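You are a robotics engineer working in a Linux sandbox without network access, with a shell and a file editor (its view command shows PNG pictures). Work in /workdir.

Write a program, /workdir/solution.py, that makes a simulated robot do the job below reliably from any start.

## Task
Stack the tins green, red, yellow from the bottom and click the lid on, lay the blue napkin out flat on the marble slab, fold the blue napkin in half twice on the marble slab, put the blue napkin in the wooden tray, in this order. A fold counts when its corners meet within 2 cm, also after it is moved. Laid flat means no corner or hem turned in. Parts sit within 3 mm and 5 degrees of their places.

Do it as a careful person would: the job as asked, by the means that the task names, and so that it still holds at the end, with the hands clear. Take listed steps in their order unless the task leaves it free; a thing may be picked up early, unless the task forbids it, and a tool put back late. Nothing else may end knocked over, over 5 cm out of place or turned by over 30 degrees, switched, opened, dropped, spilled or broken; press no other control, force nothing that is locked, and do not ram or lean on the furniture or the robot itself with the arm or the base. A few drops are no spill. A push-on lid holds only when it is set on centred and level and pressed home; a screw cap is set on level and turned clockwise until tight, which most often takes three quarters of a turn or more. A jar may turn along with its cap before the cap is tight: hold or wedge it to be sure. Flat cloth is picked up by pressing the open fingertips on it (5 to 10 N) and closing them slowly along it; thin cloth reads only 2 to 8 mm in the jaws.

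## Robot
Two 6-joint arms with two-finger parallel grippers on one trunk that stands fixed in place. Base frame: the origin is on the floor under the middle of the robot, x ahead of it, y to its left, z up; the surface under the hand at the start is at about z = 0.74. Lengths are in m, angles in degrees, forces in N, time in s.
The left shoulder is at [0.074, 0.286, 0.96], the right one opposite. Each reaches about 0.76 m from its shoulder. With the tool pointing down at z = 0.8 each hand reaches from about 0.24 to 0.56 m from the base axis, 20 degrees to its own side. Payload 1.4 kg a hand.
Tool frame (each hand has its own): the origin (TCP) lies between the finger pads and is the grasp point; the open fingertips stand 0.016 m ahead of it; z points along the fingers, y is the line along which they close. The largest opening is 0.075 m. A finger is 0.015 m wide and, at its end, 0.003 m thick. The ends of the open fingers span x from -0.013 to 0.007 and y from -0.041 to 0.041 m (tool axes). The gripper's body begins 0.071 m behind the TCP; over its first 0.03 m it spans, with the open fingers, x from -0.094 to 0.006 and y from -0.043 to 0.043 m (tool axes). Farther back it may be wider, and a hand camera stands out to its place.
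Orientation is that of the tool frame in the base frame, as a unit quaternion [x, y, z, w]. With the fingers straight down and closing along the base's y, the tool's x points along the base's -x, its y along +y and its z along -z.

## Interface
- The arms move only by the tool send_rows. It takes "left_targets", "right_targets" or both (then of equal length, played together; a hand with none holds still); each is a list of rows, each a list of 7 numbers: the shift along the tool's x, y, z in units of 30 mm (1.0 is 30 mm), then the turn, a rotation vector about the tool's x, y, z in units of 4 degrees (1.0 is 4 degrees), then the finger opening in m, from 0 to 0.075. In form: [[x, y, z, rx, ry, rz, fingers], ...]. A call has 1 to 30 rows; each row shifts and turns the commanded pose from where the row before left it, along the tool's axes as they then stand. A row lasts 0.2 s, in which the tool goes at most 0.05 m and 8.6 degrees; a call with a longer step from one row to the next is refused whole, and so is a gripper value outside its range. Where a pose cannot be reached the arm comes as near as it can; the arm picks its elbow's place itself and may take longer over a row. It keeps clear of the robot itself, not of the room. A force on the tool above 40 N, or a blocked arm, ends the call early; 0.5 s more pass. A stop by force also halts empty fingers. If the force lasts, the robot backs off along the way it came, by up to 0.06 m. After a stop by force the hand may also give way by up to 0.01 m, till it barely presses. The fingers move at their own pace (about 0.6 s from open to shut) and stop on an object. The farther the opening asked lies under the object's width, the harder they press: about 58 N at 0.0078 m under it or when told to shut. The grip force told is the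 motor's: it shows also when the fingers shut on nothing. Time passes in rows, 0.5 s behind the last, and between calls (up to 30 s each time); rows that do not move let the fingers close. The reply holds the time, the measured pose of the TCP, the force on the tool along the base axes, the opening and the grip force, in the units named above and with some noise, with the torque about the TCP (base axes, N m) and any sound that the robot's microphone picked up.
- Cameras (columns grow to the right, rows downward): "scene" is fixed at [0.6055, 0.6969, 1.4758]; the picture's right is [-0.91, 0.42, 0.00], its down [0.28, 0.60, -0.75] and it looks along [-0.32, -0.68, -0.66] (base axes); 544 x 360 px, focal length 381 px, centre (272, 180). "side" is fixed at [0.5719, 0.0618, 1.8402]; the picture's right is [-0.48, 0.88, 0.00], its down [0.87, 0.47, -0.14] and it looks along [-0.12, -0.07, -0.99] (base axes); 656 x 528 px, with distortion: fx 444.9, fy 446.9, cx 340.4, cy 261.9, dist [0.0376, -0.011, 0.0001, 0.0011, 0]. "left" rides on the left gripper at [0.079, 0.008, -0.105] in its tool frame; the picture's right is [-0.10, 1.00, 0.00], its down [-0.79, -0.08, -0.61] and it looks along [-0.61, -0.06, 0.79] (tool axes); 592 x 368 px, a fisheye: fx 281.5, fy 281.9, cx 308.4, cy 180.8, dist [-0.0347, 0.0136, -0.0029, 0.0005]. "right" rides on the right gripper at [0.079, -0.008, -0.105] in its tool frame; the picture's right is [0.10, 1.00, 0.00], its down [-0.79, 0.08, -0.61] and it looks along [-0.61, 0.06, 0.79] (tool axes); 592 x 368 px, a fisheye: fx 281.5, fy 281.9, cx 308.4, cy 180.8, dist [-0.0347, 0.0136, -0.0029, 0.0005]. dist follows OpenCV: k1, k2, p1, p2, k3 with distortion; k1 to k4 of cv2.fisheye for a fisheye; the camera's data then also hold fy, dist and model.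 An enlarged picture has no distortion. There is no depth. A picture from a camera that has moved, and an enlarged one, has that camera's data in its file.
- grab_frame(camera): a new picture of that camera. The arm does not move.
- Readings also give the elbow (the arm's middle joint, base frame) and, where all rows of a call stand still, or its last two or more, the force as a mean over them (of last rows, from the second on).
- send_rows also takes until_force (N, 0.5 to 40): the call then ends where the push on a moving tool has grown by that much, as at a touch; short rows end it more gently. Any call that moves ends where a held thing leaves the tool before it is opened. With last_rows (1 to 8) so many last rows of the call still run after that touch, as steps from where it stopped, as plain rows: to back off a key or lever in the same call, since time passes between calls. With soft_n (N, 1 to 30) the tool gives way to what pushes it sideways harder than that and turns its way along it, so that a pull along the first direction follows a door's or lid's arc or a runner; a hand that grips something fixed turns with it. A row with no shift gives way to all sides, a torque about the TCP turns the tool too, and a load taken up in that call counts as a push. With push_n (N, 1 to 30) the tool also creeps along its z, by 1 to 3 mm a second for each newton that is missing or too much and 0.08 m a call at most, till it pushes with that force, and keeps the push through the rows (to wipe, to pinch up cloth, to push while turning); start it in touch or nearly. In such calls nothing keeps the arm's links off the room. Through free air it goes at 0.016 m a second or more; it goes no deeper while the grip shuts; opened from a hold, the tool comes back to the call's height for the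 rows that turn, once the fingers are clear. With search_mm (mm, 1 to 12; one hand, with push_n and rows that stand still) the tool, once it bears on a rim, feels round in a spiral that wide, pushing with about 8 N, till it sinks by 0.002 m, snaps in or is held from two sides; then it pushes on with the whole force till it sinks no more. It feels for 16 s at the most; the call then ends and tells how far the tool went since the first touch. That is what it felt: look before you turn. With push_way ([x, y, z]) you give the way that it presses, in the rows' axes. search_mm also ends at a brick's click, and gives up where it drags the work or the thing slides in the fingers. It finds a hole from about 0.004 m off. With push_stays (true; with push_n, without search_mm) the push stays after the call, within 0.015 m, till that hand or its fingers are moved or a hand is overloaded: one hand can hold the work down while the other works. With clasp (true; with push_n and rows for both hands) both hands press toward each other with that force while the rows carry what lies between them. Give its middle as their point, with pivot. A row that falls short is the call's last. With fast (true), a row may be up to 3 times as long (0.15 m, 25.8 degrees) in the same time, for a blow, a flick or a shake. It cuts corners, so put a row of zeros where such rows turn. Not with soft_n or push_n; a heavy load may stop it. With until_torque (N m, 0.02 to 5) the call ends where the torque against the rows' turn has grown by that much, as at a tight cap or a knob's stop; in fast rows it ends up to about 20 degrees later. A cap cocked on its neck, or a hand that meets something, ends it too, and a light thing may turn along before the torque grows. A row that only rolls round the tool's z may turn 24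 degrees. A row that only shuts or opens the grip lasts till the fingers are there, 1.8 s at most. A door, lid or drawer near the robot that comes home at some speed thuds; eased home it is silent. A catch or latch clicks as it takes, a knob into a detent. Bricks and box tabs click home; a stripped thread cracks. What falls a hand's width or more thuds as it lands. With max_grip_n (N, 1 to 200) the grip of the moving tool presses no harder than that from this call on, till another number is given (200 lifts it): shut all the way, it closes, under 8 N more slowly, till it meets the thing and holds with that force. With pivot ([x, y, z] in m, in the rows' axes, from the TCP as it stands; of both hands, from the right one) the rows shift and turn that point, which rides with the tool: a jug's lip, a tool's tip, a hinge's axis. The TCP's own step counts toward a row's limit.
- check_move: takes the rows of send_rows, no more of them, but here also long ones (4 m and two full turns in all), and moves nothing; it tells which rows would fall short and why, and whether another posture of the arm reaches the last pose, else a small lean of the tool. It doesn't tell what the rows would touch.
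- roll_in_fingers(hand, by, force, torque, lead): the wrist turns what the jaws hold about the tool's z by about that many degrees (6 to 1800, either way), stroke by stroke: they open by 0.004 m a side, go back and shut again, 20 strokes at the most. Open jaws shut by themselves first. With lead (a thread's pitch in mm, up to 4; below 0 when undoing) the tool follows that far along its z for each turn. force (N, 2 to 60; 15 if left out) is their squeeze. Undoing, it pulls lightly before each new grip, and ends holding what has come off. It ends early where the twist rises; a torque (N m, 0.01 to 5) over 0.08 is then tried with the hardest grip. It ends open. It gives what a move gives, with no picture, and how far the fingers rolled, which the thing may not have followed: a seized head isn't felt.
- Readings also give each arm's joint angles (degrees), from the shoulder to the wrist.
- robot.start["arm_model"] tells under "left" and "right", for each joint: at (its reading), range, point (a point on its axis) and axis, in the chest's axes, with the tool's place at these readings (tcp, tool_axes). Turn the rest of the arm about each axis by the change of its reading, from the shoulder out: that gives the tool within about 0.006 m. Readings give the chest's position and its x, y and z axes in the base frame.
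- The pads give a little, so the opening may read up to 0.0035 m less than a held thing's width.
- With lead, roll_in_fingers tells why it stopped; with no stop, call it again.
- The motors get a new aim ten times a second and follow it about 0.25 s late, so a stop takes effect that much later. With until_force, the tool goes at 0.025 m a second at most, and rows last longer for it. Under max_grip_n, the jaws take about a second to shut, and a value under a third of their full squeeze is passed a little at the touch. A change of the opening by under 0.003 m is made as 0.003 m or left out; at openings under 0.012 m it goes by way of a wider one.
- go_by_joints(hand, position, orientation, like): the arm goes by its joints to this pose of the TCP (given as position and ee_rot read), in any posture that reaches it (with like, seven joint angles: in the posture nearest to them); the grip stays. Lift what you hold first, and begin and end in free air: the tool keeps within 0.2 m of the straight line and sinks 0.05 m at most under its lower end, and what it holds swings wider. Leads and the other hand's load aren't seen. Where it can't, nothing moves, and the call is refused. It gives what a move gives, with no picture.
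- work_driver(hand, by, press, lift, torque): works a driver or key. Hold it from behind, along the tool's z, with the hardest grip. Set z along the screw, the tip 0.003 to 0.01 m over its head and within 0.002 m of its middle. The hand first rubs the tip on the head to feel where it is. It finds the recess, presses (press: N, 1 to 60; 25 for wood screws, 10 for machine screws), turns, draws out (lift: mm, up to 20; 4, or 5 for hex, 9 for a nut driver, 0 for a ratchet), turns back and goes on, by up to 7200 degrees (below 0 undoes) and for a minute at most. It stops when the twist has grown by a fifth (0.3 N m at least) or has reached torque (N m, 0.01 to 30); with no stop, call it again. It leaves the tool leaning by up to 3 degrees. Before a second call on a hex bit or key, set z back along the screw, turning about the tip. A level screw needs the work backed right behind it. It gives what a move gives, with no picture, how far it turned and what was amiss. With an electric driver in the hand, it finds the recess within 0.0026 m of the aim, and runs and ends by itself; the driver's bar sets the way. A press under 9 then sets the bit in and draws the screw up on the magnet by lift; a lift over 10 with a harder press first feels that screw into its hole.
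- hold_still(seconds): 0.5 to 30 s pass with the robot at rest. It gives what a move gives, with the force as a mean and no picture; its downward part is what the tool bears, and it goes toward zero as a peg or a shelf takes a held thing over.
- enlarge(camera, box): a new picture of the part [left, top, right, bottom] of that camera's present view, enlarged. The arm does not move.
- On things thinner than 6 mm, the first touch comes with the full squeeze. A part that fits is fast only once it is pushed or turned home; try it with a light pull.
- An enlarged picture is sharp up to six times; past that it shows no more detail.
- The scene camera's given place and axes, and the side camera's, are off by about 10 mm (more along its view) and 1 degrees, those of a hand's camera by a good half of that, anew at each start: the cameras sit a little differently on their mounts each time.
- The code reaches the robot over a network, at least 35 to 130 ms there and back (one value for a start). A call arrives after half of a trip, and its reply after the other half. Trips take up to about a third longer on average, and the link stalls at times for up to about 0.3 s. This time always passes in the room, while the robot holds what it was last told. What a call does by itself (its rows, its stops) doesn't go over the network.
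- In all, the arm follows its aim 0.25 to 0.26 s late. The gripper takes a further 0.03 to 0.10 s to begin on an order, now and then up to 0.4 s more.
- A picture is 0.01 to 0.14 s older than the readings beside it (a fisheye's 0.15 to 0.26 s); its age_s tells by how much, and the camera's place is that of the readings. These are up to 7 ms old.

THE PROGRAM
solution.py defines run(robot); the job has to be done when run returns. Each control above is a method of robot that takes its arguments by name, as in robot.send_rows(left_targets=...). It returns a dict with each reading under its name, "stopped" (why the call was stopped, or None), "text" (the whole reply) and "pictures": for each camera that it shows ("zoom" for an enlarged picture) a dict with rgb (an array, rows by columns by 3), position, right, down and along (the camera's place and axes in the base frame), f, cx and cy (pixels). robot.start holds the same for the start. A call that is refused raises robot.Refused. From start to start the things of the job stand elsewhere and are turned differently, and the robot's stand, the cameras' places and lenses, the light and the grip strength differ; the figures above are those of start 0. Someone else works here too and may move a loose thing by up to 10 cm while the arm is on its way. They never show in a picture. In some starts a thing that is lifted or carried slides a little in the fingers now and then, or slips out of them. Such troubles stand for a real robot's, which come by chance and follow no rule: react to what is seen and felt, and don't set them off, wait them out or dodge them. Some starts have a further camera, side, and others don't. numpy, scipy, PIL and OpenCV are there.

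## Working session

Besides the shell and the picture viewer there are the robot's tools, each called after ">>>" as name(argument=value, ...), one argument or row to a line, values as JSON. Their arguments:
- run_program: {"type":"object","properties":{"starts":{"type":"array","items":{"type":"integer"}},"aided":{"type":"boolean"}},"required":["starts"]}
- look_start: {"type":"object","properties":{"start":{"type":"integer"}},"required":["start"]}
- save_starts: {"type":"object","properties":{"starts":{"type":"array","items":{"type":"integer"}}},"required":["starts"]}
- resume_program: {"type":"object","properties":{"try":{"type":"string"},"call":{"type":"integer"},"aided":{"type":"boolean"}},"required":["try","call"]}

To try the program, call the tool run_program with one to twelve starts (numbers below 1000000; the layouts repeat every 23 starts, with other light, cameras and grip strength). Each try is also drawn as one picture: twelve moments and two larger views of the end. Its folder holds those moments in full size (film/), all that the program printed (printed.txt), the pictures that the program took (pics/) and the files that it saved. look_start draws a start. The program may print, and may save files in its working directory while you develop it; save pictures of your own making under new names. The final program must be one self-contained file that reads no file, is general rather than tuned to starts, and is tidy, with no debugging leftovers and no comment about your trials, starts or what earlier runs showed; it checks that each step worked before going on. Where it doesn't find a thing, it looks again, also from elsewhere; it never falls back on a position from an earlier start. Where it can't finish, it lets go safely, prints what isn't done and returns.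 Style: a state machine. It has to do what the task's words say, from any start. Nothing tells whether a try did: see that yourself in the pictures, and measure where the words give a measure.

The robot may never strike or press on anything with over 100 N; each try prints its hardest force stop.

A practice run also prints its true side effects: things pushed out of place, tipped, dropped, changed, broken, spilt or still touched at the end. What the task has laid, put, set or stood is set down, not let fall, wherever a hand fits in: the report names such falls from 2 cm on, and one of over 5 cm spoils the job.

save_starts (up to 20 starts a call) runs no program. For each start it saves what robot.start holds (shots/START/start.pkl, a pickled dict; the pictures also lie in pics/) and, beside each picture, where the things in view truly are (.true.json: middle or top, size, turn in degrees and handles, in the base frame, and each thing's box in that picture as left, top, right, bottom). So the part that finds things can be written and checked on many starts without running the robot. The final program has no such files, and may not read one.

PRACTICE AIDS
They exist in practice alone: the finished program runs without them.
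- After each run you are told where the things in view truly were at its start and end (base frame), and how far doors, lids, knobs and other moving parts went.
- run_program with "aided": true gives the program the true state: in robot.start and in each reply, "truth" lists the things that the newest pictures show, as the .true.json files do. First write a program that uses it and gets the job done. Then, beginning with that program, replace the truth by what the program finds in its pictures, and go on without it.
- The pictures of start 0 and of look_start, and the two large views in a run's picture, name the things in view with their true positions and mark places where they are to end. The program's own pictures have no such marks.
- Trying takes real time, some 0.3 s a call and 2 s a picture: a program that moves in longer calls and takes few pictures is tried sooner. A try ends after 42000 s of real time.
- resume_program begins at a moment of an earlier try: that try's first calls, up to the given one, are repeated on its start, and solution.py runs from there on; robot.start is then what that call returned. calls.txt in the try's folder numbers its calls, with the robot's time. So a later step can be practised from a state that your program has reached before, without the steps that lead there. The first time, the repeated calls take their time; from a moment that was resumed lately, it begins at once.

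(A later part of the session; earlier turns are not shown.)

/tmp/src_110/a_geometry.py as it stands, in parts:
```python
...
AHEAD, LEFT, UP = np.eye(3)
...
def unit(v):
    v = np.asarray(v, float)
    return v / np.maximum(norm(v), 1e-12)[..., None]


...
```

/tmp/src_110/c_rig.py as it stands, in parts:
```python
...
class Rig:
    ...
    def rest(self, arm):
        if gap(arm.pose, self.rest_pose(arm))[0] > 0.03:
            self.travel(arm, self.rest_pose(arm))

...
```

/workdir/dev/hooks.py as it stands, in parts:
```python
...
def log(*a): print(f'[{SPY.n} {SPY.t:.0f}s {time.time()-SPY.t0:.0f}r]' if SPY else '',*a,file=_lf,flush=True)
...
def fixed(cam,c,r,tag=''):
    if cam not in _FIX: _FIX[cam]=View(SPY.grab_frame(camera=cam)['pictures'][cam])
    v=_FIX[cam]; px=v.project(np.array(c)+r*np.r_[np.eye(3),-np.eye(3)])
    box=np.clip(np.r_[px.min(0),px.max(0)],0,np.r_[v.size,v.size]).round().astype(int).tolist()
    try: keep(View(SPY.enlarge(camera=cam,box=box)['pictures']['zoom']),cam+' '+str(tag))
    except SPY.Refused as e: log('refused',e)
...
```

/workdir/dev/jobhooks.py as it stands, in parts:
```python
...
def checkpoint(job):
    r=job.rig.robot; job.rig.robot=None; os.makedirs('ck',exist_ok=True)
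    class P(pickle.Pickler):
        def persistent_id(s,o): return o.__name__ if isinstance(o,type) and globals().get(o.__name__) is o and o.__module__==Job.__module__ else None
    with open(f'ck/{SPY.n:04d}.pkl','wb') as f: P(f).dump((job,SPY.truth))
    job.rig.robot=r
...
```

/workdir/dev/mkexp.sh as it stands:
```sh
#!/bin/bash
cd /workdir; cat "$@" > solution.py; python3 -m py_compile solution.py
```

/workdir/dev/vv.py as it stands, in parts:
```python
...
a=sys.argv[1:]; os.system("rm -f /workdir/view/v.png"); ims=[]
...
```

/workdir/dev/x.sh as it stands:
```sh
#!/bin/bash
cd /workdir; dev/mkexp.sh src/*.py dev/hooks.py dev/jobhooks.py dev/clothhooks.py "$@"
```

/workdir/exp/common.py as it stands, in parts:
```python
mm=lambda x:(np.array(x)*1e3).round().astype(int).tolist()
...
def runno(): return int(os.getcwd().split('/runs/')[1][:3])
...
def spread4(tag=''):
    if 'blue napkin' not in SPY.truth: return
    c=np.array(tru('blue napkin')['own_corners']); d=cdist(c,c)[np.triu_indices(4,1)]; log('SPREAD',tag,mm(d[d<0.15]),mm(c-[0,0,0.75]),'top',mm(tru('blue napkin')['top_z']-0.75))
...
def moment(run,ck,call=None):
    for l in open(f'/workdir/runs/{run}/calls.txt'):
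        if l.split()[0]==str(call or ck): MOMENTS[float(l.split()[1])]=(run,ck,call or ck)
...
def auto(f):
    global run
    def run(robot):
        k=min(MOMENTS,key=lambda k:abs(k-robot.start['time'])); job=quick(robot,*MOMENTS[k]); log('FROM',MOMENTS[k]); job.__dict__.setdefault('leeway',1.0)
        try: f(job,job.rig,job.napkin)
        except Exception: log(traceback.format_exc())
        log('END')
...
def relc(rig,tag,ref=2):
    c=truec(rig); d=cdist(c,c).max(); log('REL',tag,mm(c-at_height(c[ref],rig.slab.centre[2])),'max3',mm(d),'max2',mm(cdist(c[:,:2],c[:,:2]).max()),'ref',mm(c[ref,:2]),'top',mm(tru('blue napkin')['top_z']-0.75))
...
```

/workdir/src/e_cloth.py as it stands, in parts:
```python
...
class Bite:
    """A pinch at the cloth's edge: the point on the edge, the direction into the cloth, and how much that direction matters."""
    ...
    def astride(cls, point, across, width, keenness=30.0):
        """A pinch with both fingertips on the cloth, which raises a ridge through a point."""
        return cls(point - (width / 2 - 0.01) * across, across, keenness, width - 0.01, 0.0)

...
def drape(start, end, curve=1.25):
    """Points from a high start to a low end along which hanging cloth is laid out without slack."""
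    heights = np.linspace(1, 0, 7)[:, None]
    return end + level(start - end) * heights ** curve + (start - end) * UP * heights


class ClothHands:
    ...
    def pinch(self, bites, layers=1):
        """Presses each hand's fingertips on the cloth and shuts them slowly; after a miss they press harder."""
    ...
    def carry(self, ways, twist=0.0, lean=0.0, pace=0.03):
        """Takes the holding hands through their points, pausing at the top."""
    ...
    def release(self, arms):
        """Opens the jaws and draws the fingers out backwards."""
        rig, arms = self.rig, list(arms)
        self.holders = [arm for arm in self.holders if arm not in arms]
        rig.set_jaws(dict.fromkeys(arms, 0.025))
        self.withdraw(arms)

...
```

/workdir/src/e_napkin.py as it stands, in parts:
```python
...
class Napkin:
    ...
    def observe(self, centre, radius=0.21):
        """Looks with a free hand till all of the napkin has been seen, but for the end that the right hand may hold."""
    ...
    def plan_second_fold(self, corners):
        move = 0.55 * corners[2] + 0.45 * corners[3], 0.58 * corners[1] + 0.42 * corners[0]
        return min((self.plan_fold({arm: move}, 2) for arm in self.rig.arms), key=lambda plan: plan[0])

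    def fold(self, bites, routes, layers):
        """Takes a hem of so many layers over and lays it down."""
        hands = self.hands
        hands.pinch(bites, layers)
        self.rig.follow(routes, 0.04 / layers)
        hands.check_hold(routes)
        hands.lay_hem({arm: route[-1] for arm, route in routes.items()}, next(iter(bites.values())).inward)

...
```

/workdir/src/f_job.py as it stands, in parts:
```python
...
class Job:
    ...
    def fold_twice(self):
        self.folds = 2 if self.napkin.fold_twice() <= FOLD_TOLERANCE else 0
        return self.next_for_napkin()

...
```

```bash
cd /workdir; cat > exp/k.py <<'EOF'
moment('099_start15',295)
def f(job,rig,n):
    r=runno(); h=n.hands; c=n.cloth.corners; mid=c.mean(0); R,L=(c[0]+c[1])/2,(c[2]+c[3])/2; al=unit(L-R); ac=np.cross(al,UP)
    half,width,taut={121:(0.135,0.042,0.004),122:(0.118,0.042,0.004),123:(0.135,0.070,0.004)}[r]
    sides={rig.left:half*al,rig.right:-half*al}; relc(rig,'flat')
    h.pinch({a:Bite.astride(mid+s,ac,width) for a,s in sides.items()}); relc(rig,'pinched'); fixed('scene',mid,0.17,'pinched')
    sides={a:s*(1+taut/half) for a,s in sides.items()}
    h.carry({a:[a.tip+0.05*UP,mid+s+[0.06,0,0.15],mid+s+[0.15,0,0.16]] for a,s in sides.items()}); spread4('hang'); fixed('scene',mid+[0.15,0,0.08],0.15,'hang')
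    way=drape(mid+[0.15,0,0.14],mid+[-0.1,0,0.015],1.1)
    h.carry({a:way+s for a,s in sides.items()},0,0.9); spread4('laid'); fixed('scene',mid,0.15,'laid')
    h.release(sides); spread4('released'); n.observe(mid,0.2); fixed('scene',mid,0.15,'released'); spread4('seen')
    job.folds=1; checkpoint(job)
auto(f)
EOF
dev/x.sh exp/common.py exp/k.py; cat dev/vv.py dev/logs.sh
```

```text
#!/usr/bin/env python3
# vv.py runs(comma) slice cols size [tags]
from lib import *
a=sys.argv[1:]; os.system("rm -f /workdir/view/v.png"); ims=[]
for r in sorted(sum([glob.glob(f'/workdir/runs/{x}')+glob.glob(f'/workdir/runs/{x}_*') for x in a[0].split(',')],[])):
    r=os.path.basename(r); fs=sorted(glob.glob(rundir(r)+'/v/*.pkl'))[-int(os.environ.get('LAST',60)):]
    vs=[d for d in map(lv,fs) if len(a)<5 or any(t in d['tag'] for t in a[4].split(','))]
    ims+=[label(cv2.resize(u8(d['v'].rgb),None,fx=int(a[3])/max(d['v'].size),fy=int(a[3])/max(d['v'].size),interpolation=cv2.INTER_AREA),f"{r.replace('_start','/')} {d['n']} {d['tag']}") for d in eval(f'vs[{a[1]}]')]
print(len(ims)); save('v',montage(ims,int(a[2]),int(a[3]),max(i.shape[0] for i in ims)))
#!/bin/bash
# logs.sh RUN [grep pattern] [width]
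for d in /workdir/runs/$1*; do echo "== $(basename $d)"; grep -v "^    \|^$\|Traceback" $d/log.txt | grep -E "${2:-.}" | sed "s/np.float64//g" | cut -c1-${3:-170}; done
```

>>> resume_program(
  try="099_start15",
  call=295,
  aided=true,
)

```text
start 15: the program ran to its end; ended at 446 s after 27 calls; force stops 0; side effects: none; picture: runs/121_start15/film.png
truly, at the start (base frame, m): green tiffin tin middle [0.295, 0.54, 0.763], turned -90.0 degrees; red tiffin tin middle [0.307, 0.056, 0.763], turned -113.0 degrees; yellow tiffin tin middle [0.277, 0.66, 0.763], turned 119.0 degrees; tiffin lid middle [0.272, -0.083, 0.754], turned 131.0 degrees; blue napkin middle [0.556, 0.024, 0.76], its own corners [[0.559, 0.053, 0.741], [0.631, -0.002, 0.742], [0.59, 0.061, 0.778], [0.464, 0.024, 0.741]], 21% lying open; marble slab top [0.41, 0.29, 0.75], turned -90.0 degrees; lunch tray top [0.468, 0.6, 0.745], turned -89.0 degrees; wooden tray middle [0.468, 0.6, 0.751], turned -89.0 degrees
truly, at the end (base frame, m): green tiffin tin middle [0.295, 0.54, 0.763], turned -90.0 degrees; red tiffin tin middle [0.295, 0.541, 0.803], turned -43.0 degrees; yellow tiffin tin middle [0.295, 0.542, 0.843], turned 121.0 degrees; tiffin lid middle [0.295, 0.542, 0.874], turned -148.0 degrees; blue napkin middle [0.37, 0.291, 0.752], its own corners [[0.439, 0.451, 0.751], [0.441, 0.449, 0.751], [0.453, 0.141, 0.754], [0.446, 0.139, 0.752]], 49% lying open; marble slab top [0.41, 0.29, 0.75], turned -90.0 degrees; lunch tray top [0.468, 0.6, 0.745], turned -89.0 degrees
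```

>>> resume_program(
  try="099_start15",
  call=295,
  aided=true,
)

```text
start 15: the program ran to its end; ended at 450 s after 27 calls; force stops 0; side effects: none; picture: runs/122_start15/film.png
truly, at the start (base frame, m): green tiffin tin middle [0.295, 0.54, 0.763], turned -90.0 degrees; red tiffin tin middle [0.307, 0.056, 0.763], turned -113.0 degrees; yellow tiffin tin middle [0.277, 0.66, 0.763], turned 119.0 degrees; tiffin lid middle [0.272, -0.083, 0.754], turned 131.0 degrees; blue napkin middle [0.556, 0.024, 0.76], its own corners [[0.559, 0.053, 0.741], [0.631, -0.002, 0.742], [0.59, 0.061, 0.778], [0.464, 0.024, 0.741]], 21% lying open; marble slab top [0.41, 0.29, 0.75], turned -90.0 degrees; lunch tray top [0.468, 0.6, 0.745], turned -89.0 degrees; wooden tray middle [0.468, 0.6, 0.751], turned -89.0 degrees
truly, at the end (base frame, m): green tiffin tin middle [0.295, 0.54, 0.763], turned -90.0 degrees; red tiffin tin middle [0.295, 0.541, 0.803], turned -43.0 degrees; yellow tiffin tin middle [0.295, 0.542, 0.843], turned 121.0 degrees; tiffin lid middle [0.295, 0.542, 0.874], turned -148.0 degrees; blue napkin middle [0.368, 0.294, 0.753], its own corners [[0.43, 0.456, 0.751], [0.438, 0.452, 0.751], [0.452, 0.144, 0.753], [0.447, 0.145, 0.752]], 49% lying open; marble slab top [0.41, 0.29, 0.75], turned -90.0 degrees; lunch tray top [0.468, 0.6, 0.745], turned -89.0 degrees; wooden tray middle [0.468, 0.6, 0.751], turned -89.0 degrees
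```

>>> resume_program(
  try="099_start15",
  call=295,
  aided=true,
)

```text
start 15: the program ran to its end; ended at 452 s after 27 calls; force stops 0; side effects: none; picture: runs/123_start15/film.png
truly, at the start (base frame, m): green tiffin tin middle [0.295, 0.54, 0.763], turned -90.0 degrees; red tiffin tin middle [0.307, 0.056, 0.763], turned -113.0 degrees; yellow tiffin tin middle [0.277, 0.66, 0.763], turned 119.0 degrees; tiffin lid middle [0.272, -0.083, 0.754], turned 131.0 degrees; blue napkin middle [0.556, 0.024, 0.76], its own corners [[0.559, 0.053, 0.741], [0.631, -0.002, 0.742], [0.59, 0.061, 0.778], [0.464, 0.024, 0.741]], 21% lying open; marble slab top [0.41, 0.29, 0.75], turned -90.0 degrees; lunch tray top [0.468, 0.6, 0.745], turned -89.0 degrees; wooden tray middle [0.468, 0.6, 0.751], turned -89.0 degrees
truly, at the end (base frame, m): green tiffin tin middle [0.295, 0.54, 0.763], turned -90.0 degrees; red tiffin tin middle [0.295, 0.541, 0.803], turned -43.0 degrees; yellow tiffin tin middle [0.295, 0.542, 0.843], turned 121.0 degrees; tiffin lid middle [0.295, 0.542, 0.874], turned -148.0 degrees; blue napkin middle [0.355, 0.289, 0.752], its own corners [[0.42, 0.451, 0.751], [0.429, 0.445, 0.751], [0.432, 0.133, 0.752], [0.43, 0.139, 0.752]], 50% lying open; marble slab top [0.41, 0.29, 0.75], turned -90.0 degrees; lunch tray top [0.468, 0.6, 0.745], turned -89.0 degrees
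```

```bash
cd /workdir; for r in 121 122 123; do cat runs/${r}_start15/log.txt | cut -c1-220; done
```

```text
04:37:42
[295 396s 0r] FROM ('099_start15', 295, 295)
[295 396s 0r] REL flat [[-327, 290, 1], [-14, 300, 1], [0, 0, 1], [-306, -23, 1]] max3 437 max2 437 ref [569, 151] top 9
[305 418s 23r]   drawn [('left', 1.8, [-1, 0, 2], 'yaw -87 z [-0.  0. -1.]'), ('right', 1.8, [1, 6, 4], 'yaw 93 z [-0.02  0.5  -0.87]')]
[305 418s 23r] REL pinched [[-298, 299, 1], [-15, 312, 1], [0, 0, 1], [-280, -14, 1]] max3 422 max2 422 ref [556, 145] top 17
[308 423s 41r] SPREAD hang [10, 20] [[548, 447, 14], [550, 439, 19], [588, 152, 13], [570, 161, 13]] top 172
[311 428s 61r] SPREAD laid [3, 8] [[439, 451, 1], [441, 449, 1], [453, 141, 4], [446, 139, 2]] top 30
[312 428s 61r]   release at [1.8, 1.8]
[314 432s 68r] SPREAD released [3, 8] [[439, 451, 1], [441, 449, 1], [453, 141, 4], [446, 139, 2]] top 10
[321 446s 76r]   seen f 2 share 0.51 hem [0.321] open 0.49
[322 446s 77r] SPREAD seen [3, 8] [[439, 451, 1], [441, 449, 1], [453, 141, 4], [446, 139, 2]] top 10
[322 446s 77r] END
04:39:22
[295 396s 0r] FROM ('099_start15', 295, 295)
[295 396s 0r] REL flat [[-327, 290, 1], [-14, 300, 1], [0, 0, 1], [-306, -23, 1]] max3 437 max2 437 ref [569, 151] top 9
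[305 420s 39r]   drawn [('left', 1.8, [-1, 0, 2], 'yaw 93 z [-0.  0. -1.]'), ('right', 1.8, [1, 4, 4], 'yaw 93 z [-0.03  0.49 -0.87]')]
[305 420s 39r] REL pinched [[-297, 298, 1], [-14, 309, 1], [0, 0, 1], [-279, -16, 1]] max3 421 max2 421 ref [554, 145] top 20
[308 425s 58r] SPREAD hang [15, 23] [[544, 451, 16], [547, 436, 17], [590, 151, 14], [573, 167, 14]] top 173
[311 431s 78r] SPREAD laid [9, 5] [[430, 456, 1], [438, 453, 1], [452, 144, 3], [447, 145, 2]] top 34
[312 431s 79r]   release at [1.8, 1.8]
[314 434s 87r] SPREAD released [9, 5] [[430, 456, 1], [438, 452, 1], [452, 144, 3], [447, 145, 2]] top 21
[321 449s 96r]   seen f 2 share 0.51 hem [0.319] open 0.49
[322 449s 97r] SPREAD seen [9, 5] [[430, 456, 1], [438, 452, 1], [452, 144, 3], [447, 145, 2]] top 21
[322 449s 97r] END
04:41:24
[295 396s 0r] FROM ('099_start15', 295, 295)
[295 396s 0r] REL flat [[-327, 290, 1], [-14, 300, 1], [0, 0, 1], [-306, -23, 1]] max3 437 max2 437 ref [569, 151] top 9
[305 423s 46r]   drawn [('left', 2.1, [-1, 2, 2], 'yaw -87 z [-0.    0.01 -1.  ]'), ('right', 2.1, [1, 6, 4], 'yaw 93 z [-0.02  0.5  -0.87]')]
[305 423s 46r] REL pinched [[-250, 310, 1], [4, 313, 1], [0, 0, 1], [-237, -5, 1]] max3 399 max2 399 ref [526, 137] top 28
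[308 429s 70r] SPREAD hang [17, 42] [[544, 450, 32], [545, 433, 31], [581, 136, 35], [548, 160, 26]] top 184
[311 434s 91r] SPREAD laid [12, 7] [[420, 450, 1], [430, 444, 1], [431, 131, 2], [430, 138, 2]] top 42
[312 434s 91r]   release at [2.1, 2.1]
[314 438s 100r] SPREAD released [11, 6] [[420, 451, 1], [429, 445, 1], [432, 133, 2], [430, 139, 2]] top 17
[321 452s 110r]   seen f 2 share 0.51 hem [0.319] open 0.5
[322 452s 111r] SPREAD seen [11, 6] [[420, 451, 1], [429, 445, 1], [432, 133, 2], [430, 139, 2]] top 17
[322 452s 111r] END
```

```bash
cd /workdir/dev; python3 vv.py 121,122,123 : 4 400 scene
```

```text
12
```

View /workdir/view/v.png

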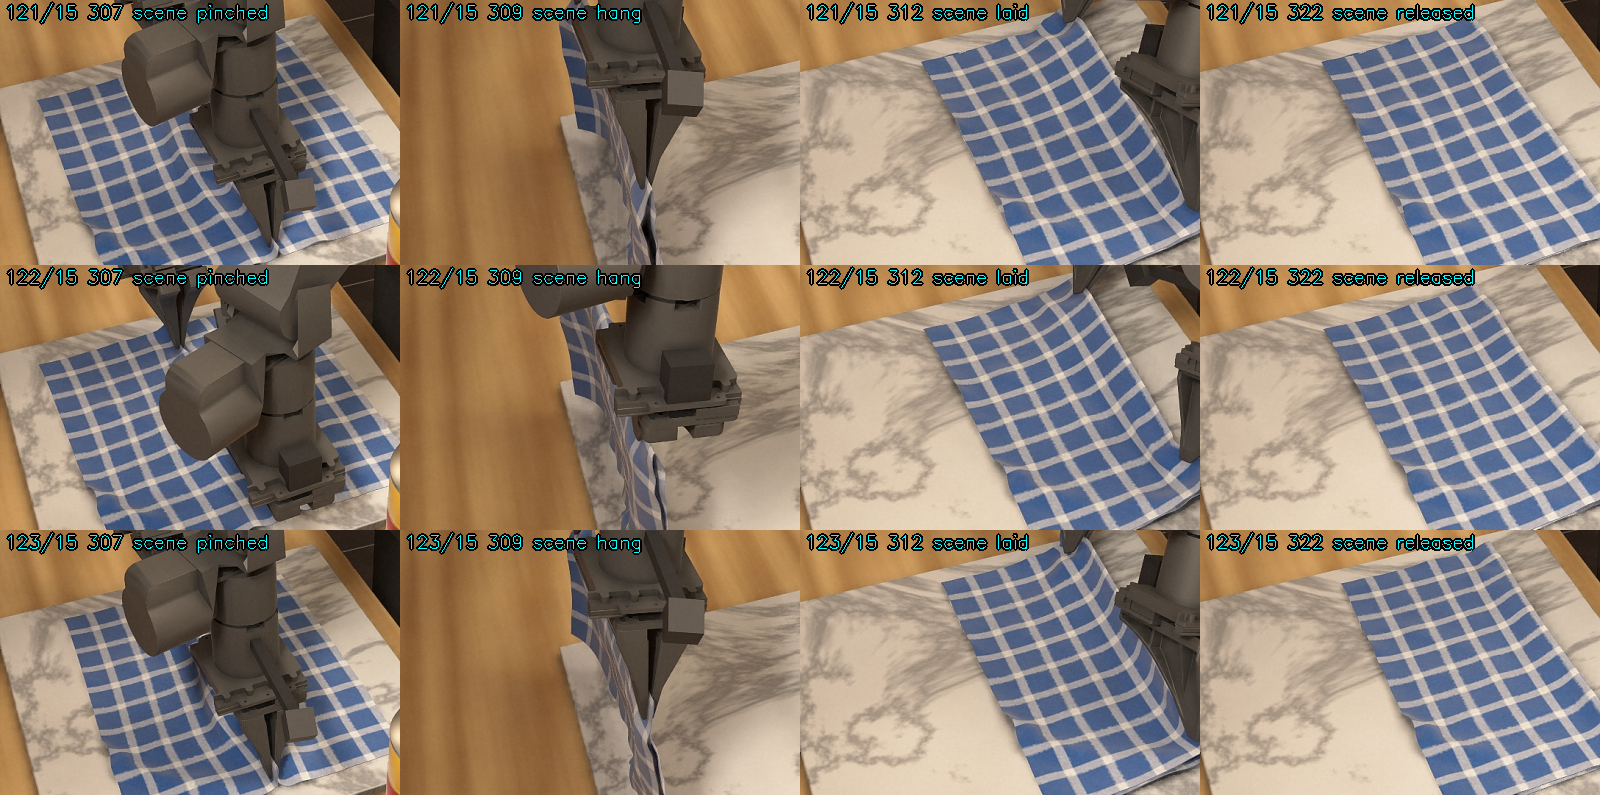

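```bash
cd /workdir; cat > exp/k.py <<'EOF'
moment('121_start15',322)
def f(job,rig,n):
    r=runno(); h=n.hands; c=n.cloth.corners; mid=c.mean(0); R,L=(c[0]+c[1])/2,(c[2]+c[3])/2; al=unit(L-R); ac=np.cross(al,UP)
    log('corners',mm(c))
    if r==124:
        log(n.fold_twice()); relc(rig,'folded'); fixed('scene',n.cloth.centre,0.12,'released'); return
    width,off={125:(0.072,0.0),126:(0.072,-0.03)}[r]
    a=rig.left; rig.rest(rig.right); p=mid+off*ac
    h.pinch({a:Bite.astride(p,al,width)}); relc(rig,'pinched'); fixed('scene',mid,0.15,'pinched')
    h.carry({a:[a.tip+0.05*UP,p+[0,-0.06,0.15],p+[0,-0.15,0.16]]}); spread4('hang'); fixed('scene',mid+[0,-0.15,0.08],0.12,'hang')
    h.carry({a:drape(p+[0,-0.15,0.14],p+[0,0.1,0.02],1.1)},0,0.9); spread4('laid'); fixed('scene',mid,0.15,'laid')
    h.release([a]); spread4('released'); n.observe(mid,0.2); fixed('scene',mid,0.12,'released'); relc(rig,'folded')
auto(f)
EOF
dev/x.sh exp/common.py exp/k.py
```

```text
(no output)
```

>>> resume_program(
  try="121_start15",
  call=322,
  aided=true,
)

```text
start 15: the program ran to its end; ended at 448 s after 1 calls; force stops 0; side effects: none; picture: runs/124_start15/film.png
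truly, at the start (base frame, m): green tiffin tin middle [0.295, 0.54, 0.763], turned -90.0 degrees; red tiffin tin middle [0.307, 0.056, 0.763], turned -113.0 degrees; yellow tiffin tin middle [0.277, 0.66, 0.763], turned 119.0 degrees; tiffin lid middle [0.272, -0.083, 0.754], turned 131.0 degrees; blue napkin middle [0.556, 0.024, 0.76], its own corners [[0.559, 0.053, 0.741], [0.631, -0.002, 0.742], [0.59, 0.061, 0.778], [0.464, 0.024, 0.741]], 21% lying open; marble slab top [0.41, 0.29, 0.75], turned -90.0 degrees; lunch tray top [0.468, 0.6, 0.745], turned -89.0 degrees; wooden tray middle [0.468, 0.6, 0.751], turned -89.0 degrees
truly, at the end (base frame, m): green tiffin tin middle [0.295, 0.54, 0.763], turned -90.0 degrees; red tiffin tin middle [0.295, 0.541, 0.803], turned -43.0 degrees; yellow tiffin tin middle [0.295, 0.542, 0.843], turned 121.0 degrees; tiffin lid middle [0.295, 0.542, 0.874], turned -148.0 degrees; blue napkin middle [0.37, 0.291, 0.752], its own corners [[0.439, 0.451, 0.751], [0.441, 0.449, 0.751], [0.453, 0.141, 0.754], [0.446, 0.139, 0.752]], 49% lying open; marble slab top [0.41, 0.29, 0.75], turned -90.0 degrees; lunch tray top [0.468, 0.6, 0.745], turned -89.0 degrees; wooden tray middle [0.468, 0.6, 0.751], turned -89.0 degrees
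```

>>> resume_program(
  try="121_start15",
  call=322,
  aided=true,
)

```text
start 15: the program ran to its end; ended at 474 s after 21 calls; force stops 0; side effects: none; picture: runs/125_start15/film.png
truly, at the start (base frame, m): green tiffin tin middle [0.295, 0.54, 0.763], turned -90.0 degrees; red tiffin tin middle [0.307, 0.056, 0.763], turned -113.0 degrees; yellow tiffin tin middle [0.277, 0.66, 0.763], turned 119.0 degrees; tiffin lid middle [0.272, -0.083, 0.754], turned 131.0 degrees; blue napkin middle [0.556, 0.024, 0.76], its own corners [[0.559, 0.053, 0.741], [0.631, -0.002, 0.742], [0.59, 0.061, 0.778], [0.464, 0.024, 0.741]], 21% lying open; marble slab top [0.41, 0.29, 0.75], turned -90.0 degrees; lunch tray top [0.468, 0.6, 0.745], turned -89.0 degrees; wooden tray middle [0.468, 0.6, 0.751], turned -89.0 degrees
truly, at the end (base frame, m): green tiffin tin middle [0.295, 0.54, 0.763], turned -90.0 degrees; red tiffin tin middle [0.295, 0.541, 0.803], turned -43.0 degrees; yellow tiffin tin middle [0.295, 0.542, 0.843], turned 121.0 degrees; tiffin lid middle [0.295, 0.542, 0.874], turned -148.0 degrees; blue napkin middle [0.374, 0.339, 0.754], its own corners [[0.448, 0.263, 0.751], [0.454, 0.276, 0.754], [0.459, 0.276, 0.755], [0.446, 0.263, 0.754]], 26% lying open; marble slab top [0.41, 0.29, 0.75], turned -90.0 degrees; lunch tray top [0.468, 0.6, 0.745], turned -89.0 degrees
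```

>>> resume_program(
  try="121_start15",
  call=322,
  aided=true,
)

```text
start 15: the program ran to its end; ended at 479 s after 21 calls; force stops 0; side effects: none; picture: runs/126_start15/film.png
truly, at the start (base frame, m): green tiffin tin middle [0.295, 0.54, 0.763], turned -90.0 degrees; red tiffin tin middle [0.307, 0.056, 0.763], turned -113.0 degrees; yellow tiffin tin middle [0.277, 0.66, 0.763], turned 119.0 degrees; tiffin lid middle [0.272, -0.083, 0.754], turned 131.0 degrees; blue napkin middle [0.556, 0.024, 0.76], its own corners [[0.559, 0.053, 0.741], [0.631, -0.002, 0.742], [0.59, 0.061, 0.778], [0.464, 0.024, 0.741]], 21% lying open; marble slab top [0.41, 0.29, 0.75], turned -90.0 degrees; lunch tray top [0.468, 0.6, 0.745], turned -89.0 degrees; wooden tray middle [0.468, 0.6, 0.751], turned -89.0 degrees
truly, at the end (base frame, m): green tiffin tin middle [0.295, 0.54, 0.763], turned -90.0 degrees; red tiffin tin middle [0.295, 0.541, 0.803], turned -43.0 degrees; yellow tiffin tin middle [0.295, 0.542, 0.843], turned 121.0 degrees; tiffin lid middle [0.295, 0.542, 0.874], turned -148.0 degrees; blue napkin middle [0.357, 0.33, 0.754], its own corners [[0.428, 0.254, 0.751], [0.432, 0.266, 0.751], [0.439, 0.252, 0.752], [0.398, 0.231, 0.751]], 29% lying open; marble slab top [0.41, 0.29, 0.75], turned -90.0 degrees; lunch tray top [0.468, 0.6, 0.745], turned -89.0 degrees
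```

```bash
cd /workdir; for r in 124 125 126; do cat runs/${r}_start15/log.txt | cut -c1-220; done; cd dev; python3 vv.py 125,126,124 : 4 400 scene
```

```text
04:45:15
[322 446s 0r] FROM ('121_start15', 322, 322)
[322 446s 0r] corners [[300, 131, 750], [455, 139, 750], [442, 451, 750], [290, 447, 750]]
[323 448s 2r] Traceback (most recent call last):
  File "solution.py", line 2243, in run
    try: f(job,job.rig,job.napkin)
         ~^^^^^^^^^^^^^^^^^^^^^^^^
  File "solution.py", line 2279, in f
    log(n.fold_twice()); relc(rig,'folded'); fixed('scene',n.cloth.centre,0.12,'released'); return
        ~~~~~~~~~~~~^^
  File "solution.py", line 1944, in fold_twice
    self.fold(bites, routes, 2)
    ~~~~~~~~~^^^^^^^^^^^^^^^^^^
  File "solution.py", line 2268, in _fold2
    rec('before',n.rig,layers=layers,state=JOB[0].state,est=n.cloth.corners,bites={a.name:(b.edge,b.inward) for a,b in bites.items()},routes={a.name:r for a,r in routes.items()},sw=[s.tints for s in n.swatches])
                                                                                                                                                                                                       ^^^^^^^^^^
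AttributeError: 'Napkin' object has no attribute 'swatches'

[323 448s 2r] END
04:45:42
[322 446s 0r] FROM ('121_start15', 322, 322)
[322 446s 0r] corners [[300, 131, 750], [455, 139, 750], [442, 451, 750], [290, 447, 750]]
[330 457s 29r]   drawn [('left', 2.4, [0, 0, 2], 'yaw 2 z [-0.01 -0.   -1.  ]')]
[330 457s 29r] REL pinched [[-16, 243, 1], [-14, 241, 1], [0, 0, 2], [-12, -13, 3]] max3 256 max2 256 ref [457, 182] top 37
[333 461s 51r] SPREAD hang [15, 43, 36, 35, 36, 22] [[448, 147, 26], [453, 144, 40], [454, 110, 47], [437, 113, 33]] top 188
[336 465s 71r] SPREAD laid [15, 18, 3, 5, 15, 18] [[448, 263, 2], [454, 277, 4], [459, 277, 5], [447, 264, 5]] top 42
[337 465s 72r]   release at [2.4]
[339 469s 85r] SPREAD released [15, 17, 4, 5, 15, 18] [[448, 263, 1], [454, 276, 4], [459, 276, 5], [446, 263, 4]] top 26
[342 474s 89r]   seen f 1 share 0.28 hem [0.146] open 0.26
[343 474s 90r] REL folded [[-11, -13, 1], [-5, 0, 4], [0, 0, 5], [-13, -13, 4]] max3 18 max2 18 ref [460, 278] top 26
[343 474s 90r] END
04:47:39
[322 446s 0r] FROM ('121_start15', 322, 322)
[322 446s 0r] corners [[300, 131, 750], [455, 139, 750], [442, 451, 750], [290, 447, 750]]
[330 462s 59r]   drawn [('left', 2.4, [1, 1, 2], 'yaw 2 z [ 0.01  0.   -1.  ]')]
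[330 462s 59r] REL pinched [[-28, 271, 1], [-30, 266, 2], [0, 0, 6], [-6, -3, 2]] max3 275 max2 275 ref [445, 165] top 29
[333 466s 77r] SPREAD hang [8, 31, 47, 32, 50, 22] [[418, 158, 15], [416, 160, 23], [406, 130, 17], [393, 121, 1]] top 184
[336 470s 97r] SPREAD laid [13, 10, 38, 14, 49, 46] [[428, 254, 1], [432, 266, 1], [438, 253, 1], [398, 231, 1]] top 45
[337 470s 98r]   release at [2.4]
[339 473s 106r] SPREAD released [13, 11, 38, 16, 49, 46] [[428, 254, 1], [432, 266, 1], [439, 252, 2], [398, 231, 1]] top 19
[342 478s 110r]   seen f 1 share 0.3 hem [0.169] open 0.29
[343 478s 110r] REL folded [[-11, 2, 1], [-7, 14, 1], [0, 0, 2], [-41, -21, 1]] max3 49 max2 49 ref [440, 254] top 19
[343 478s 110r] END
8
```

View /workdir/view/v.png

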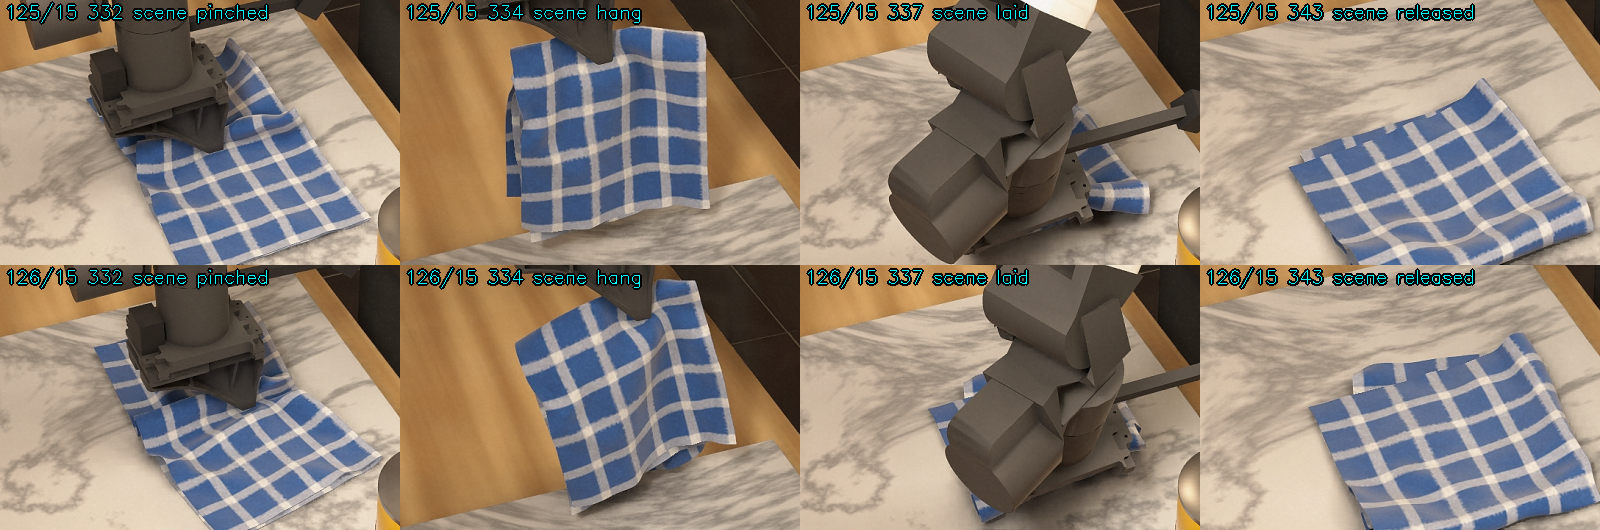

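```bash
cd /workdir; cat > exp/k.py <<'EOF'
moment('121_start15',322)
def f(job,rig,n):
    r=runno(); h=n.hands; c=n.cloth.corners; mid=c.mean(0); R,L=(c[0]+c[1])/2,(c[2]+c[3])/2; al=unit(L-R); ac=np.cross(al,UP)
    if r==127:
        n.swatches=[]
        for a in rig.arms: rig.rest(a)
        _,b,ro=n.plan_second_fold(c); n.fold(b,ro,2); n.observe(mid,0.2); relc(rig,'folded'); fixed('scene',n.cloth.centre,0.12,'released'); return
    width,off={128:(0.072,0.02),129:(0.072,0.04),130:(0.056,0.02)}[r]
    a=rig.left; rig.rest(rig.right); p=mid+off*ac
    h.pinch({a:Bite.astride(p,al,width)}); relc(rig,'pinched'); fixed('scene',mid,0.12,'pinched')
    h.carry({a:[a.tip+0.05*UP,p+[0,-0.06,0.14],p+[0,-0.15,0.15]]}); spread4('hang'); fixed('scene',mid+[0,-0.15,0.08],0.12,'hang')
    h.carry({a:drape(p+[0,-0.15,0.13],p+[0,0.1,0.02],1.1)},0,0.9); spread4('laid')
    h.release([a]); n.observe(mid,0.2); fixed('scene',n.cloth.centre,0.12,'released'); relc(rig,'folded'); job.folds=2; checkpoint(job)
auto(f)
EOF
dev/x.sh exp/common.py exp/k.py
```

```text
(no output)
```

>>> resume_program(
  try="121_start15",
  call=322,
  aided=true,
)

```text
start 15: the program ran to its end; ended at 461 s after 10 calls; force stops 0; side effects: none; picture: runs/127_start15/film.png
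truly, at the start (base frame, m): green tiffin tin middle [0.295, 0.54, 0.763], turned -90.0 degrees; red tiffin tin middle [0.307, 0.056, 0.763], turned -113.0 degrees; yellow tiffin tin middle [0.277, 0.66, 0.763], turned 119.0 degrees; tiffin lid middle [0.272, -0.083, 0.754], turned 131.0 degrees; blue napkin middle [0.556, 0.024, 0.76], its own corners [[0.559, 0.053, 0.741], [0.631, -0.002, 0.742], [0.59, 0.061, 0.778], [0.464, 0.024, 0.741]], 21% lying open; marble slab top [0.41, 0.29, 0.75], turned -90.0 degrees; lunch tray top [0.468, 0.6, 0.745], turned -89.0 degrees; wooden tray middle [0.468, 0.6, 0.751], turned -89.0 degrees
truly, at the end (base frame, m): green tiffin tin middle [0.295, 0.54, 0.763], turned -90.0 degrees; red tiffin tin middle [0.295, 0.541, 0.803], turned -43.0 degrees; yellow tiffin tin middle [0.295, 0.542, 0.843], turned 121.0 degrees; tiffin lid middle [0.295, 0.542, 0.874], turned -148.0 degrees; blue napkin middle [0.37, 0.29, 0.753], its own corners [[0.428, 0.448, 0.754], [0.43, 0.446, 0.753], [0.452, 0.143, 0.754], [0.445, 0.141, 0.752]], 48% lying open; marble slab top [0.41, 0.29, 0.75], turned -90.0 degrees; lunch tray top [0.468, 0.6, 0.745], turned -89.0 degrees; wooden tray middle [0.468, 0.6, 0.751], turned -89.0 degrees
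```

>>> resume_program(
  try="121_start15",
  call=322,
  aided=true,
)

```text
start 15: the program ran to its end; ended at 474 s after 19 calls; force stops 0; side effects: none; picture: runs/128_start15/film.png
truly, at the start (base frame, m): green tiffin tin middle [0.295, 0.54, 0.763], turned -90.0 degrees; red tiffin tin middle [0.307, 0.056, 0.763], turned -113.0 degrees; yellow tiffin tin middle [0.277, 0.66, 0.763], turned 119.0 degrees; tiffin lid middle [0.272, -0.083, 0.754], turned 131.0 degrees; blue napkin middle [0.556, 0.024, 0.76], its own corners [[0.559, 0.053, 0.741], [0.631, -0.002, 0.742], [0.59, 0.061, 0.778], [0.464, 0.024, 0.741]], 21% lying open; marble slab top [0.41, 0.29, 0.75], turned -90.0 degrees; lunch tray top [0.468, 0.6, 0.745], turned -89.0 degrees; wooden tray middle [0.468, 0.6, 0.751], turned -89.0 degrees
truly, at the end (base frame, m): green tiffin tin middle [0.295, 0.54, 0.763], turned -90.0 degrees; red tiffin tin middle [0.295, 0.541, 0.803], turned -43.0 degrees; yellow tiffin tin middle [0.295, 0.542, 0.843], turned 121.0 degrees; tiffin lid middle [0.295, 0.542, 0.874], turned -148.0 degrees; blue napkin middle [0.393, 0.335, 0.755], its own corners [[0.488, 0.289, 0.753], [0.485, 0.292, 0.751], [0.492, 0.297, 0.752], [0.477, 0.279, 0.753]], 25% lying open; marble slab top [0.41, 0.29, 0.75], turned -90.0 degrees; lunch tray top [0.468, 0.6, 0.745], turned -89.0 degrees
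```

>>> resume_program(
  try="121_start15",
  call=322,
  aided=true,
)

```text
start 15: the program ran to its end; ended at 474 s after 20 calls; force stops 0; side effects: none; picture: runs/129_start15/film.png
truly, at the start (base frame, m): green tiffin tin middle [0.295, 0.54, 0.763], turned -90.0 degrees; red tiffin tin middle [0.307, 0.056, 0.763], turned -113.0 degrees; yellow tiffin tin middle [0.277, 0.66, 0.763], turned 119.0 degrees; tiffin lid middle [0.272, -0.083, 0.754], turned 131.0 degrees; blue napkin middle [0.556, 0.024, 0.76], its own corners [[0.559, 0.053, 0.741], [0.631, -0.002, 0.742], [0.59, 0.061, 0.778], [0.464, 0.024, 0.741]], 21% lying open; marble slab top [0.41, 0.29, 0.75], turned -90.0 degrees; lunch tray top [0.468, 0.6, 0.745], turned -89.0 degrees; wooden tray middle [0.468, 0.6, 0.751], turned -89.0 degrees
truly, at the end (base frame, m): green tiffin tin middle [0.295, 0.54, 0.763], turned -90.0 degrees; red tiffin tin middle [0.295, 0.541, 0.803], turned -43.0 degrees; yellow tiffin tin middle [0.295, 0.542, 0.843], turned 121.0 degrees; tiffin lid middle [0.295, 0.542, 0.874], turned -148.0 degrees; blue napkin middle [0.404, 0.297, 0.761], its own corners [[0.424, 0.409, 0.751], [0.485, 0.281, 0.754], [0.515, 0.315, 0.751], [0.461, 0.159, 0.753]], 30% lying open; marble slab top [0.41, 0.29, 0.75], turned -90.0 degrees; lunch tray top [0.468, 0.6, 0.745], turned -89.0 degrees
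```

>>> resume_program(
  try="121_start15",
  call=322,
  aided=true,
)

```text
start 15: the program ran to its end; ended at 475 s after 20 calls; force stops 0; side effects: none; picture: runs/130_start15/film.png
truly, at the start (base frame, m): green tiffin tin middle [0.295, 0.54, 0.763], turned -90.0 degrees; red tiffin tin middle [0.307, 0.056, 0.763], turned -113.0 degrees; yellow tiffin tin middle [0.277, 0.66, 0.763], turned 119.0 degrees; tiffin lid middle [0.272, -0.083, 0.754], turned 131.0 degrees; blue napkin middle [0.556, 0.024, 0.76], its own corners [[0.559, 0.053, 0.741], [0.631, -0.002, 0.742], [0.59, 0.061, 0.778], [0.464, 0.024, 0.741]], 21% lying open; marble slab top [0.41, 0.29, 0.75], turned -90.0 degrees; lunch tray top [0.468, 0.6, 0.745], turned -89.0 degrees; wooden tray middle [0.468, 0.6, 0.751], turned -89.0 degrees
truly, at the end (base frame, m): green tiffin tin middle [0.295, 0.54, 0.763], turned -90.0 degrees; red tiffin tin middle [0.295, 0.541, 0.803], turned -43.0 degrees; yellow tiffin tin middle [0.295, 0.542, 0.843], turned 121.0 degrees; tiffin lid middle [0.295, 0.542, 0.874], turned -148.0 degrees; blue napkin middle [0.394, 0.312, 0.761], its own corners [[0.454, 0.435, 0.751], [0.452, 0.26, 0.755], [0.511, 0.319, 0.751], [0.421, 0.176, 0.754]], 30% lying open; marble slab top [0.41, 0.29, 0.75], turned -90.0 degrees; lunch tray top [0.468, 0.6, 0.745], turned -89.0 degrees
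```

```bash
cd /workdir; for r in 127 128 129 130; do cat runs/${r}_start15/log.txt | cut -c1-220; done; cd dev; python3 vv.py 128,129,130,127 : 4 400 scene
```

```text
04:50:17
[322 446s 0r] FROM ('121_start15', 322, 322)
[330 458s 14r]   release at [2.4]
[332 461s 23r]   drawn [('left', 24.5, [-1, -25, 73], 'yaw 3 z [-0.02 -0.11 -0.99]')]
[332 461s 23r] Traceback (most recent call last):
  File "solution.py", line 2243, in run
    try: f(job,job.rig,job.napkin)
         ~^^^^^^^^^^^^^^^^^^^^^^^^
  File "solution.py", line 2280, in f
    _,b,ro=n.plan_second_fold(c); n.fold(b,ro,2); n.observe(mid,0.2); relc(rig,'folded'); fixed('scene',n.cloth.centre,0.12,'released'); return
                                  ~~~~~~^^^^^^^^
  File "solution.py", line 2269, in _fold2
    _fold(n,bites,routes,layers); rec('after',n.rig)
    ~~~~~^^^^^^^^^^^^^^^^^^^^^^^
  File "solution.py", line 1908, in fold
    hands.pinch(bites, layers)
    ~~~~~~~~~~~^^^^^^^^^^^^^^^
  File "solution.py", line 2109, in g
    r=f(self,*a,**k); after(self,r,*a,**k); return r
  File "solution.py", line 2187, in _pn
    try: _pinch(h,bites,*a)
         ~~~~~~^^^^^^^^^^^^
  File "solution.py", line 1560, in pinch
    raise Setback("the cloth did not come up between the fingers")
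<run_path>.Setback: the cloth did not come up between the fingers

[332 461s 23r] END
04:51:10
[322 446s 0r] FROM ('121_start15', 322, 322)
[329 456s 31r]   drawn [('left', 2.4, [-1, 1, 2], 'yaw 2 z [ 0.  0. -1.]')]
[329 456s 31r] REL pinched [[-16, 233, 1], [-14, 231, 1], [0, 0, 5], [-9, -11, 2]] max3 244 max2 244 ref [466, 188] top 28
[332 460s 51r] SPREAD hang [7, 33, 30, 34, 29, 15] [[463, 136, 29], [458, 141, 31], [443, 111, 35], [437, 121, 26]] top 176
[335 464s 75r] SPREAD laid [4, 11, 14, 10, 14, 24] [[488, 290, 3], [485, 293, 2], [490, 301, 4], [476, 282, 4]] top 39
[335 464s 75r]   release at [2.4]
[340 473s 97r]   seen f 1 share 0.28 hem [0.156] open 0.25
[341 473s 97r] REL folded [[-4, -8, 3], [-7, -5, 1], [0, 0, 2], [-15, -18, 3]] max3 23 max2 23 ref [493, 299] top 20
[341 473s 97r] END
04:53:23
[322 446s 0r] FROM ('121_start15', 322, 322)
[330 457s 31r]   drawn [('left', 8.4, [0, 2, 2], 'yaw 2 z [-0.01  0.   -1.  ]')]
[330 457s 31r] REL pinched [[-12, 237, 1], [-10, 234, 1], [0, 0, 6], [-6, -5, 2]] max3 242 max2 242 ref [467, 183] top 29
[333 461s 47r] SPREAD hang [10, 29, 35] [[426, 378, 7], [464, 136, 26], [467, 139, 35], [481, 140, 3]] top 178
[336 465s 69r] SPREAD laid [138, 125, 44, 125] [[426, 407, 7], [485, 282, 4], [512, 317, 1], [461, 159, 2]] top 53
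[336 465s 69r]   release at [8.4]
[341 474s 83r]   seen f 1 share 0.31 hem [0.] open 0.3
[342 474s 84r] REL folded [[-91, 94, 1], [-30, -34, 4], [0, 0, 1], [-54, -156, 3]] max3 253 max2 253 ref [516, 317] top 50
[342 474s 84r] END
04:55:21
[322 446s 0r] FROM ('121_start15', 322, 322)
[330 457s 29r]   drawn [('left', 8.0, [1, 1, 2], 'yaw 2 z [-0.    0.01 -1.  ]')]
[330 457s 29r] REL pinched [[-14, 266, 1], [-12, 257, 1], [0, 0, 5], [-8, -8, 3]] max3 274 max2 274 ref [459, 169] top 27
[333 461s 46r] SPREAD hang [22, 31, 25] [[413, 364, 1], [444, 137, 8], [461, 140, 21], [473, 128, 3]] top 165
[336 465s 66r] SPREAD laid [126, 85, 90] [[453, 434, 1], [451, 261, 4], [510, 322, 1], [421, 176, 4]] top 40
[336 465s 66r]   release at [1.8]
[341 474s 79r]   seen f 1 share 0.3 hem [0.] open 0.3
[342 474s 80r] REL folded [[-57, 116, 1], [-59, -59, 5], [0, 0, 1], [-90, -143, 4]] max3 261 max2 261 ref [512, 321] top 37
[342 474s 80r] END
9
```

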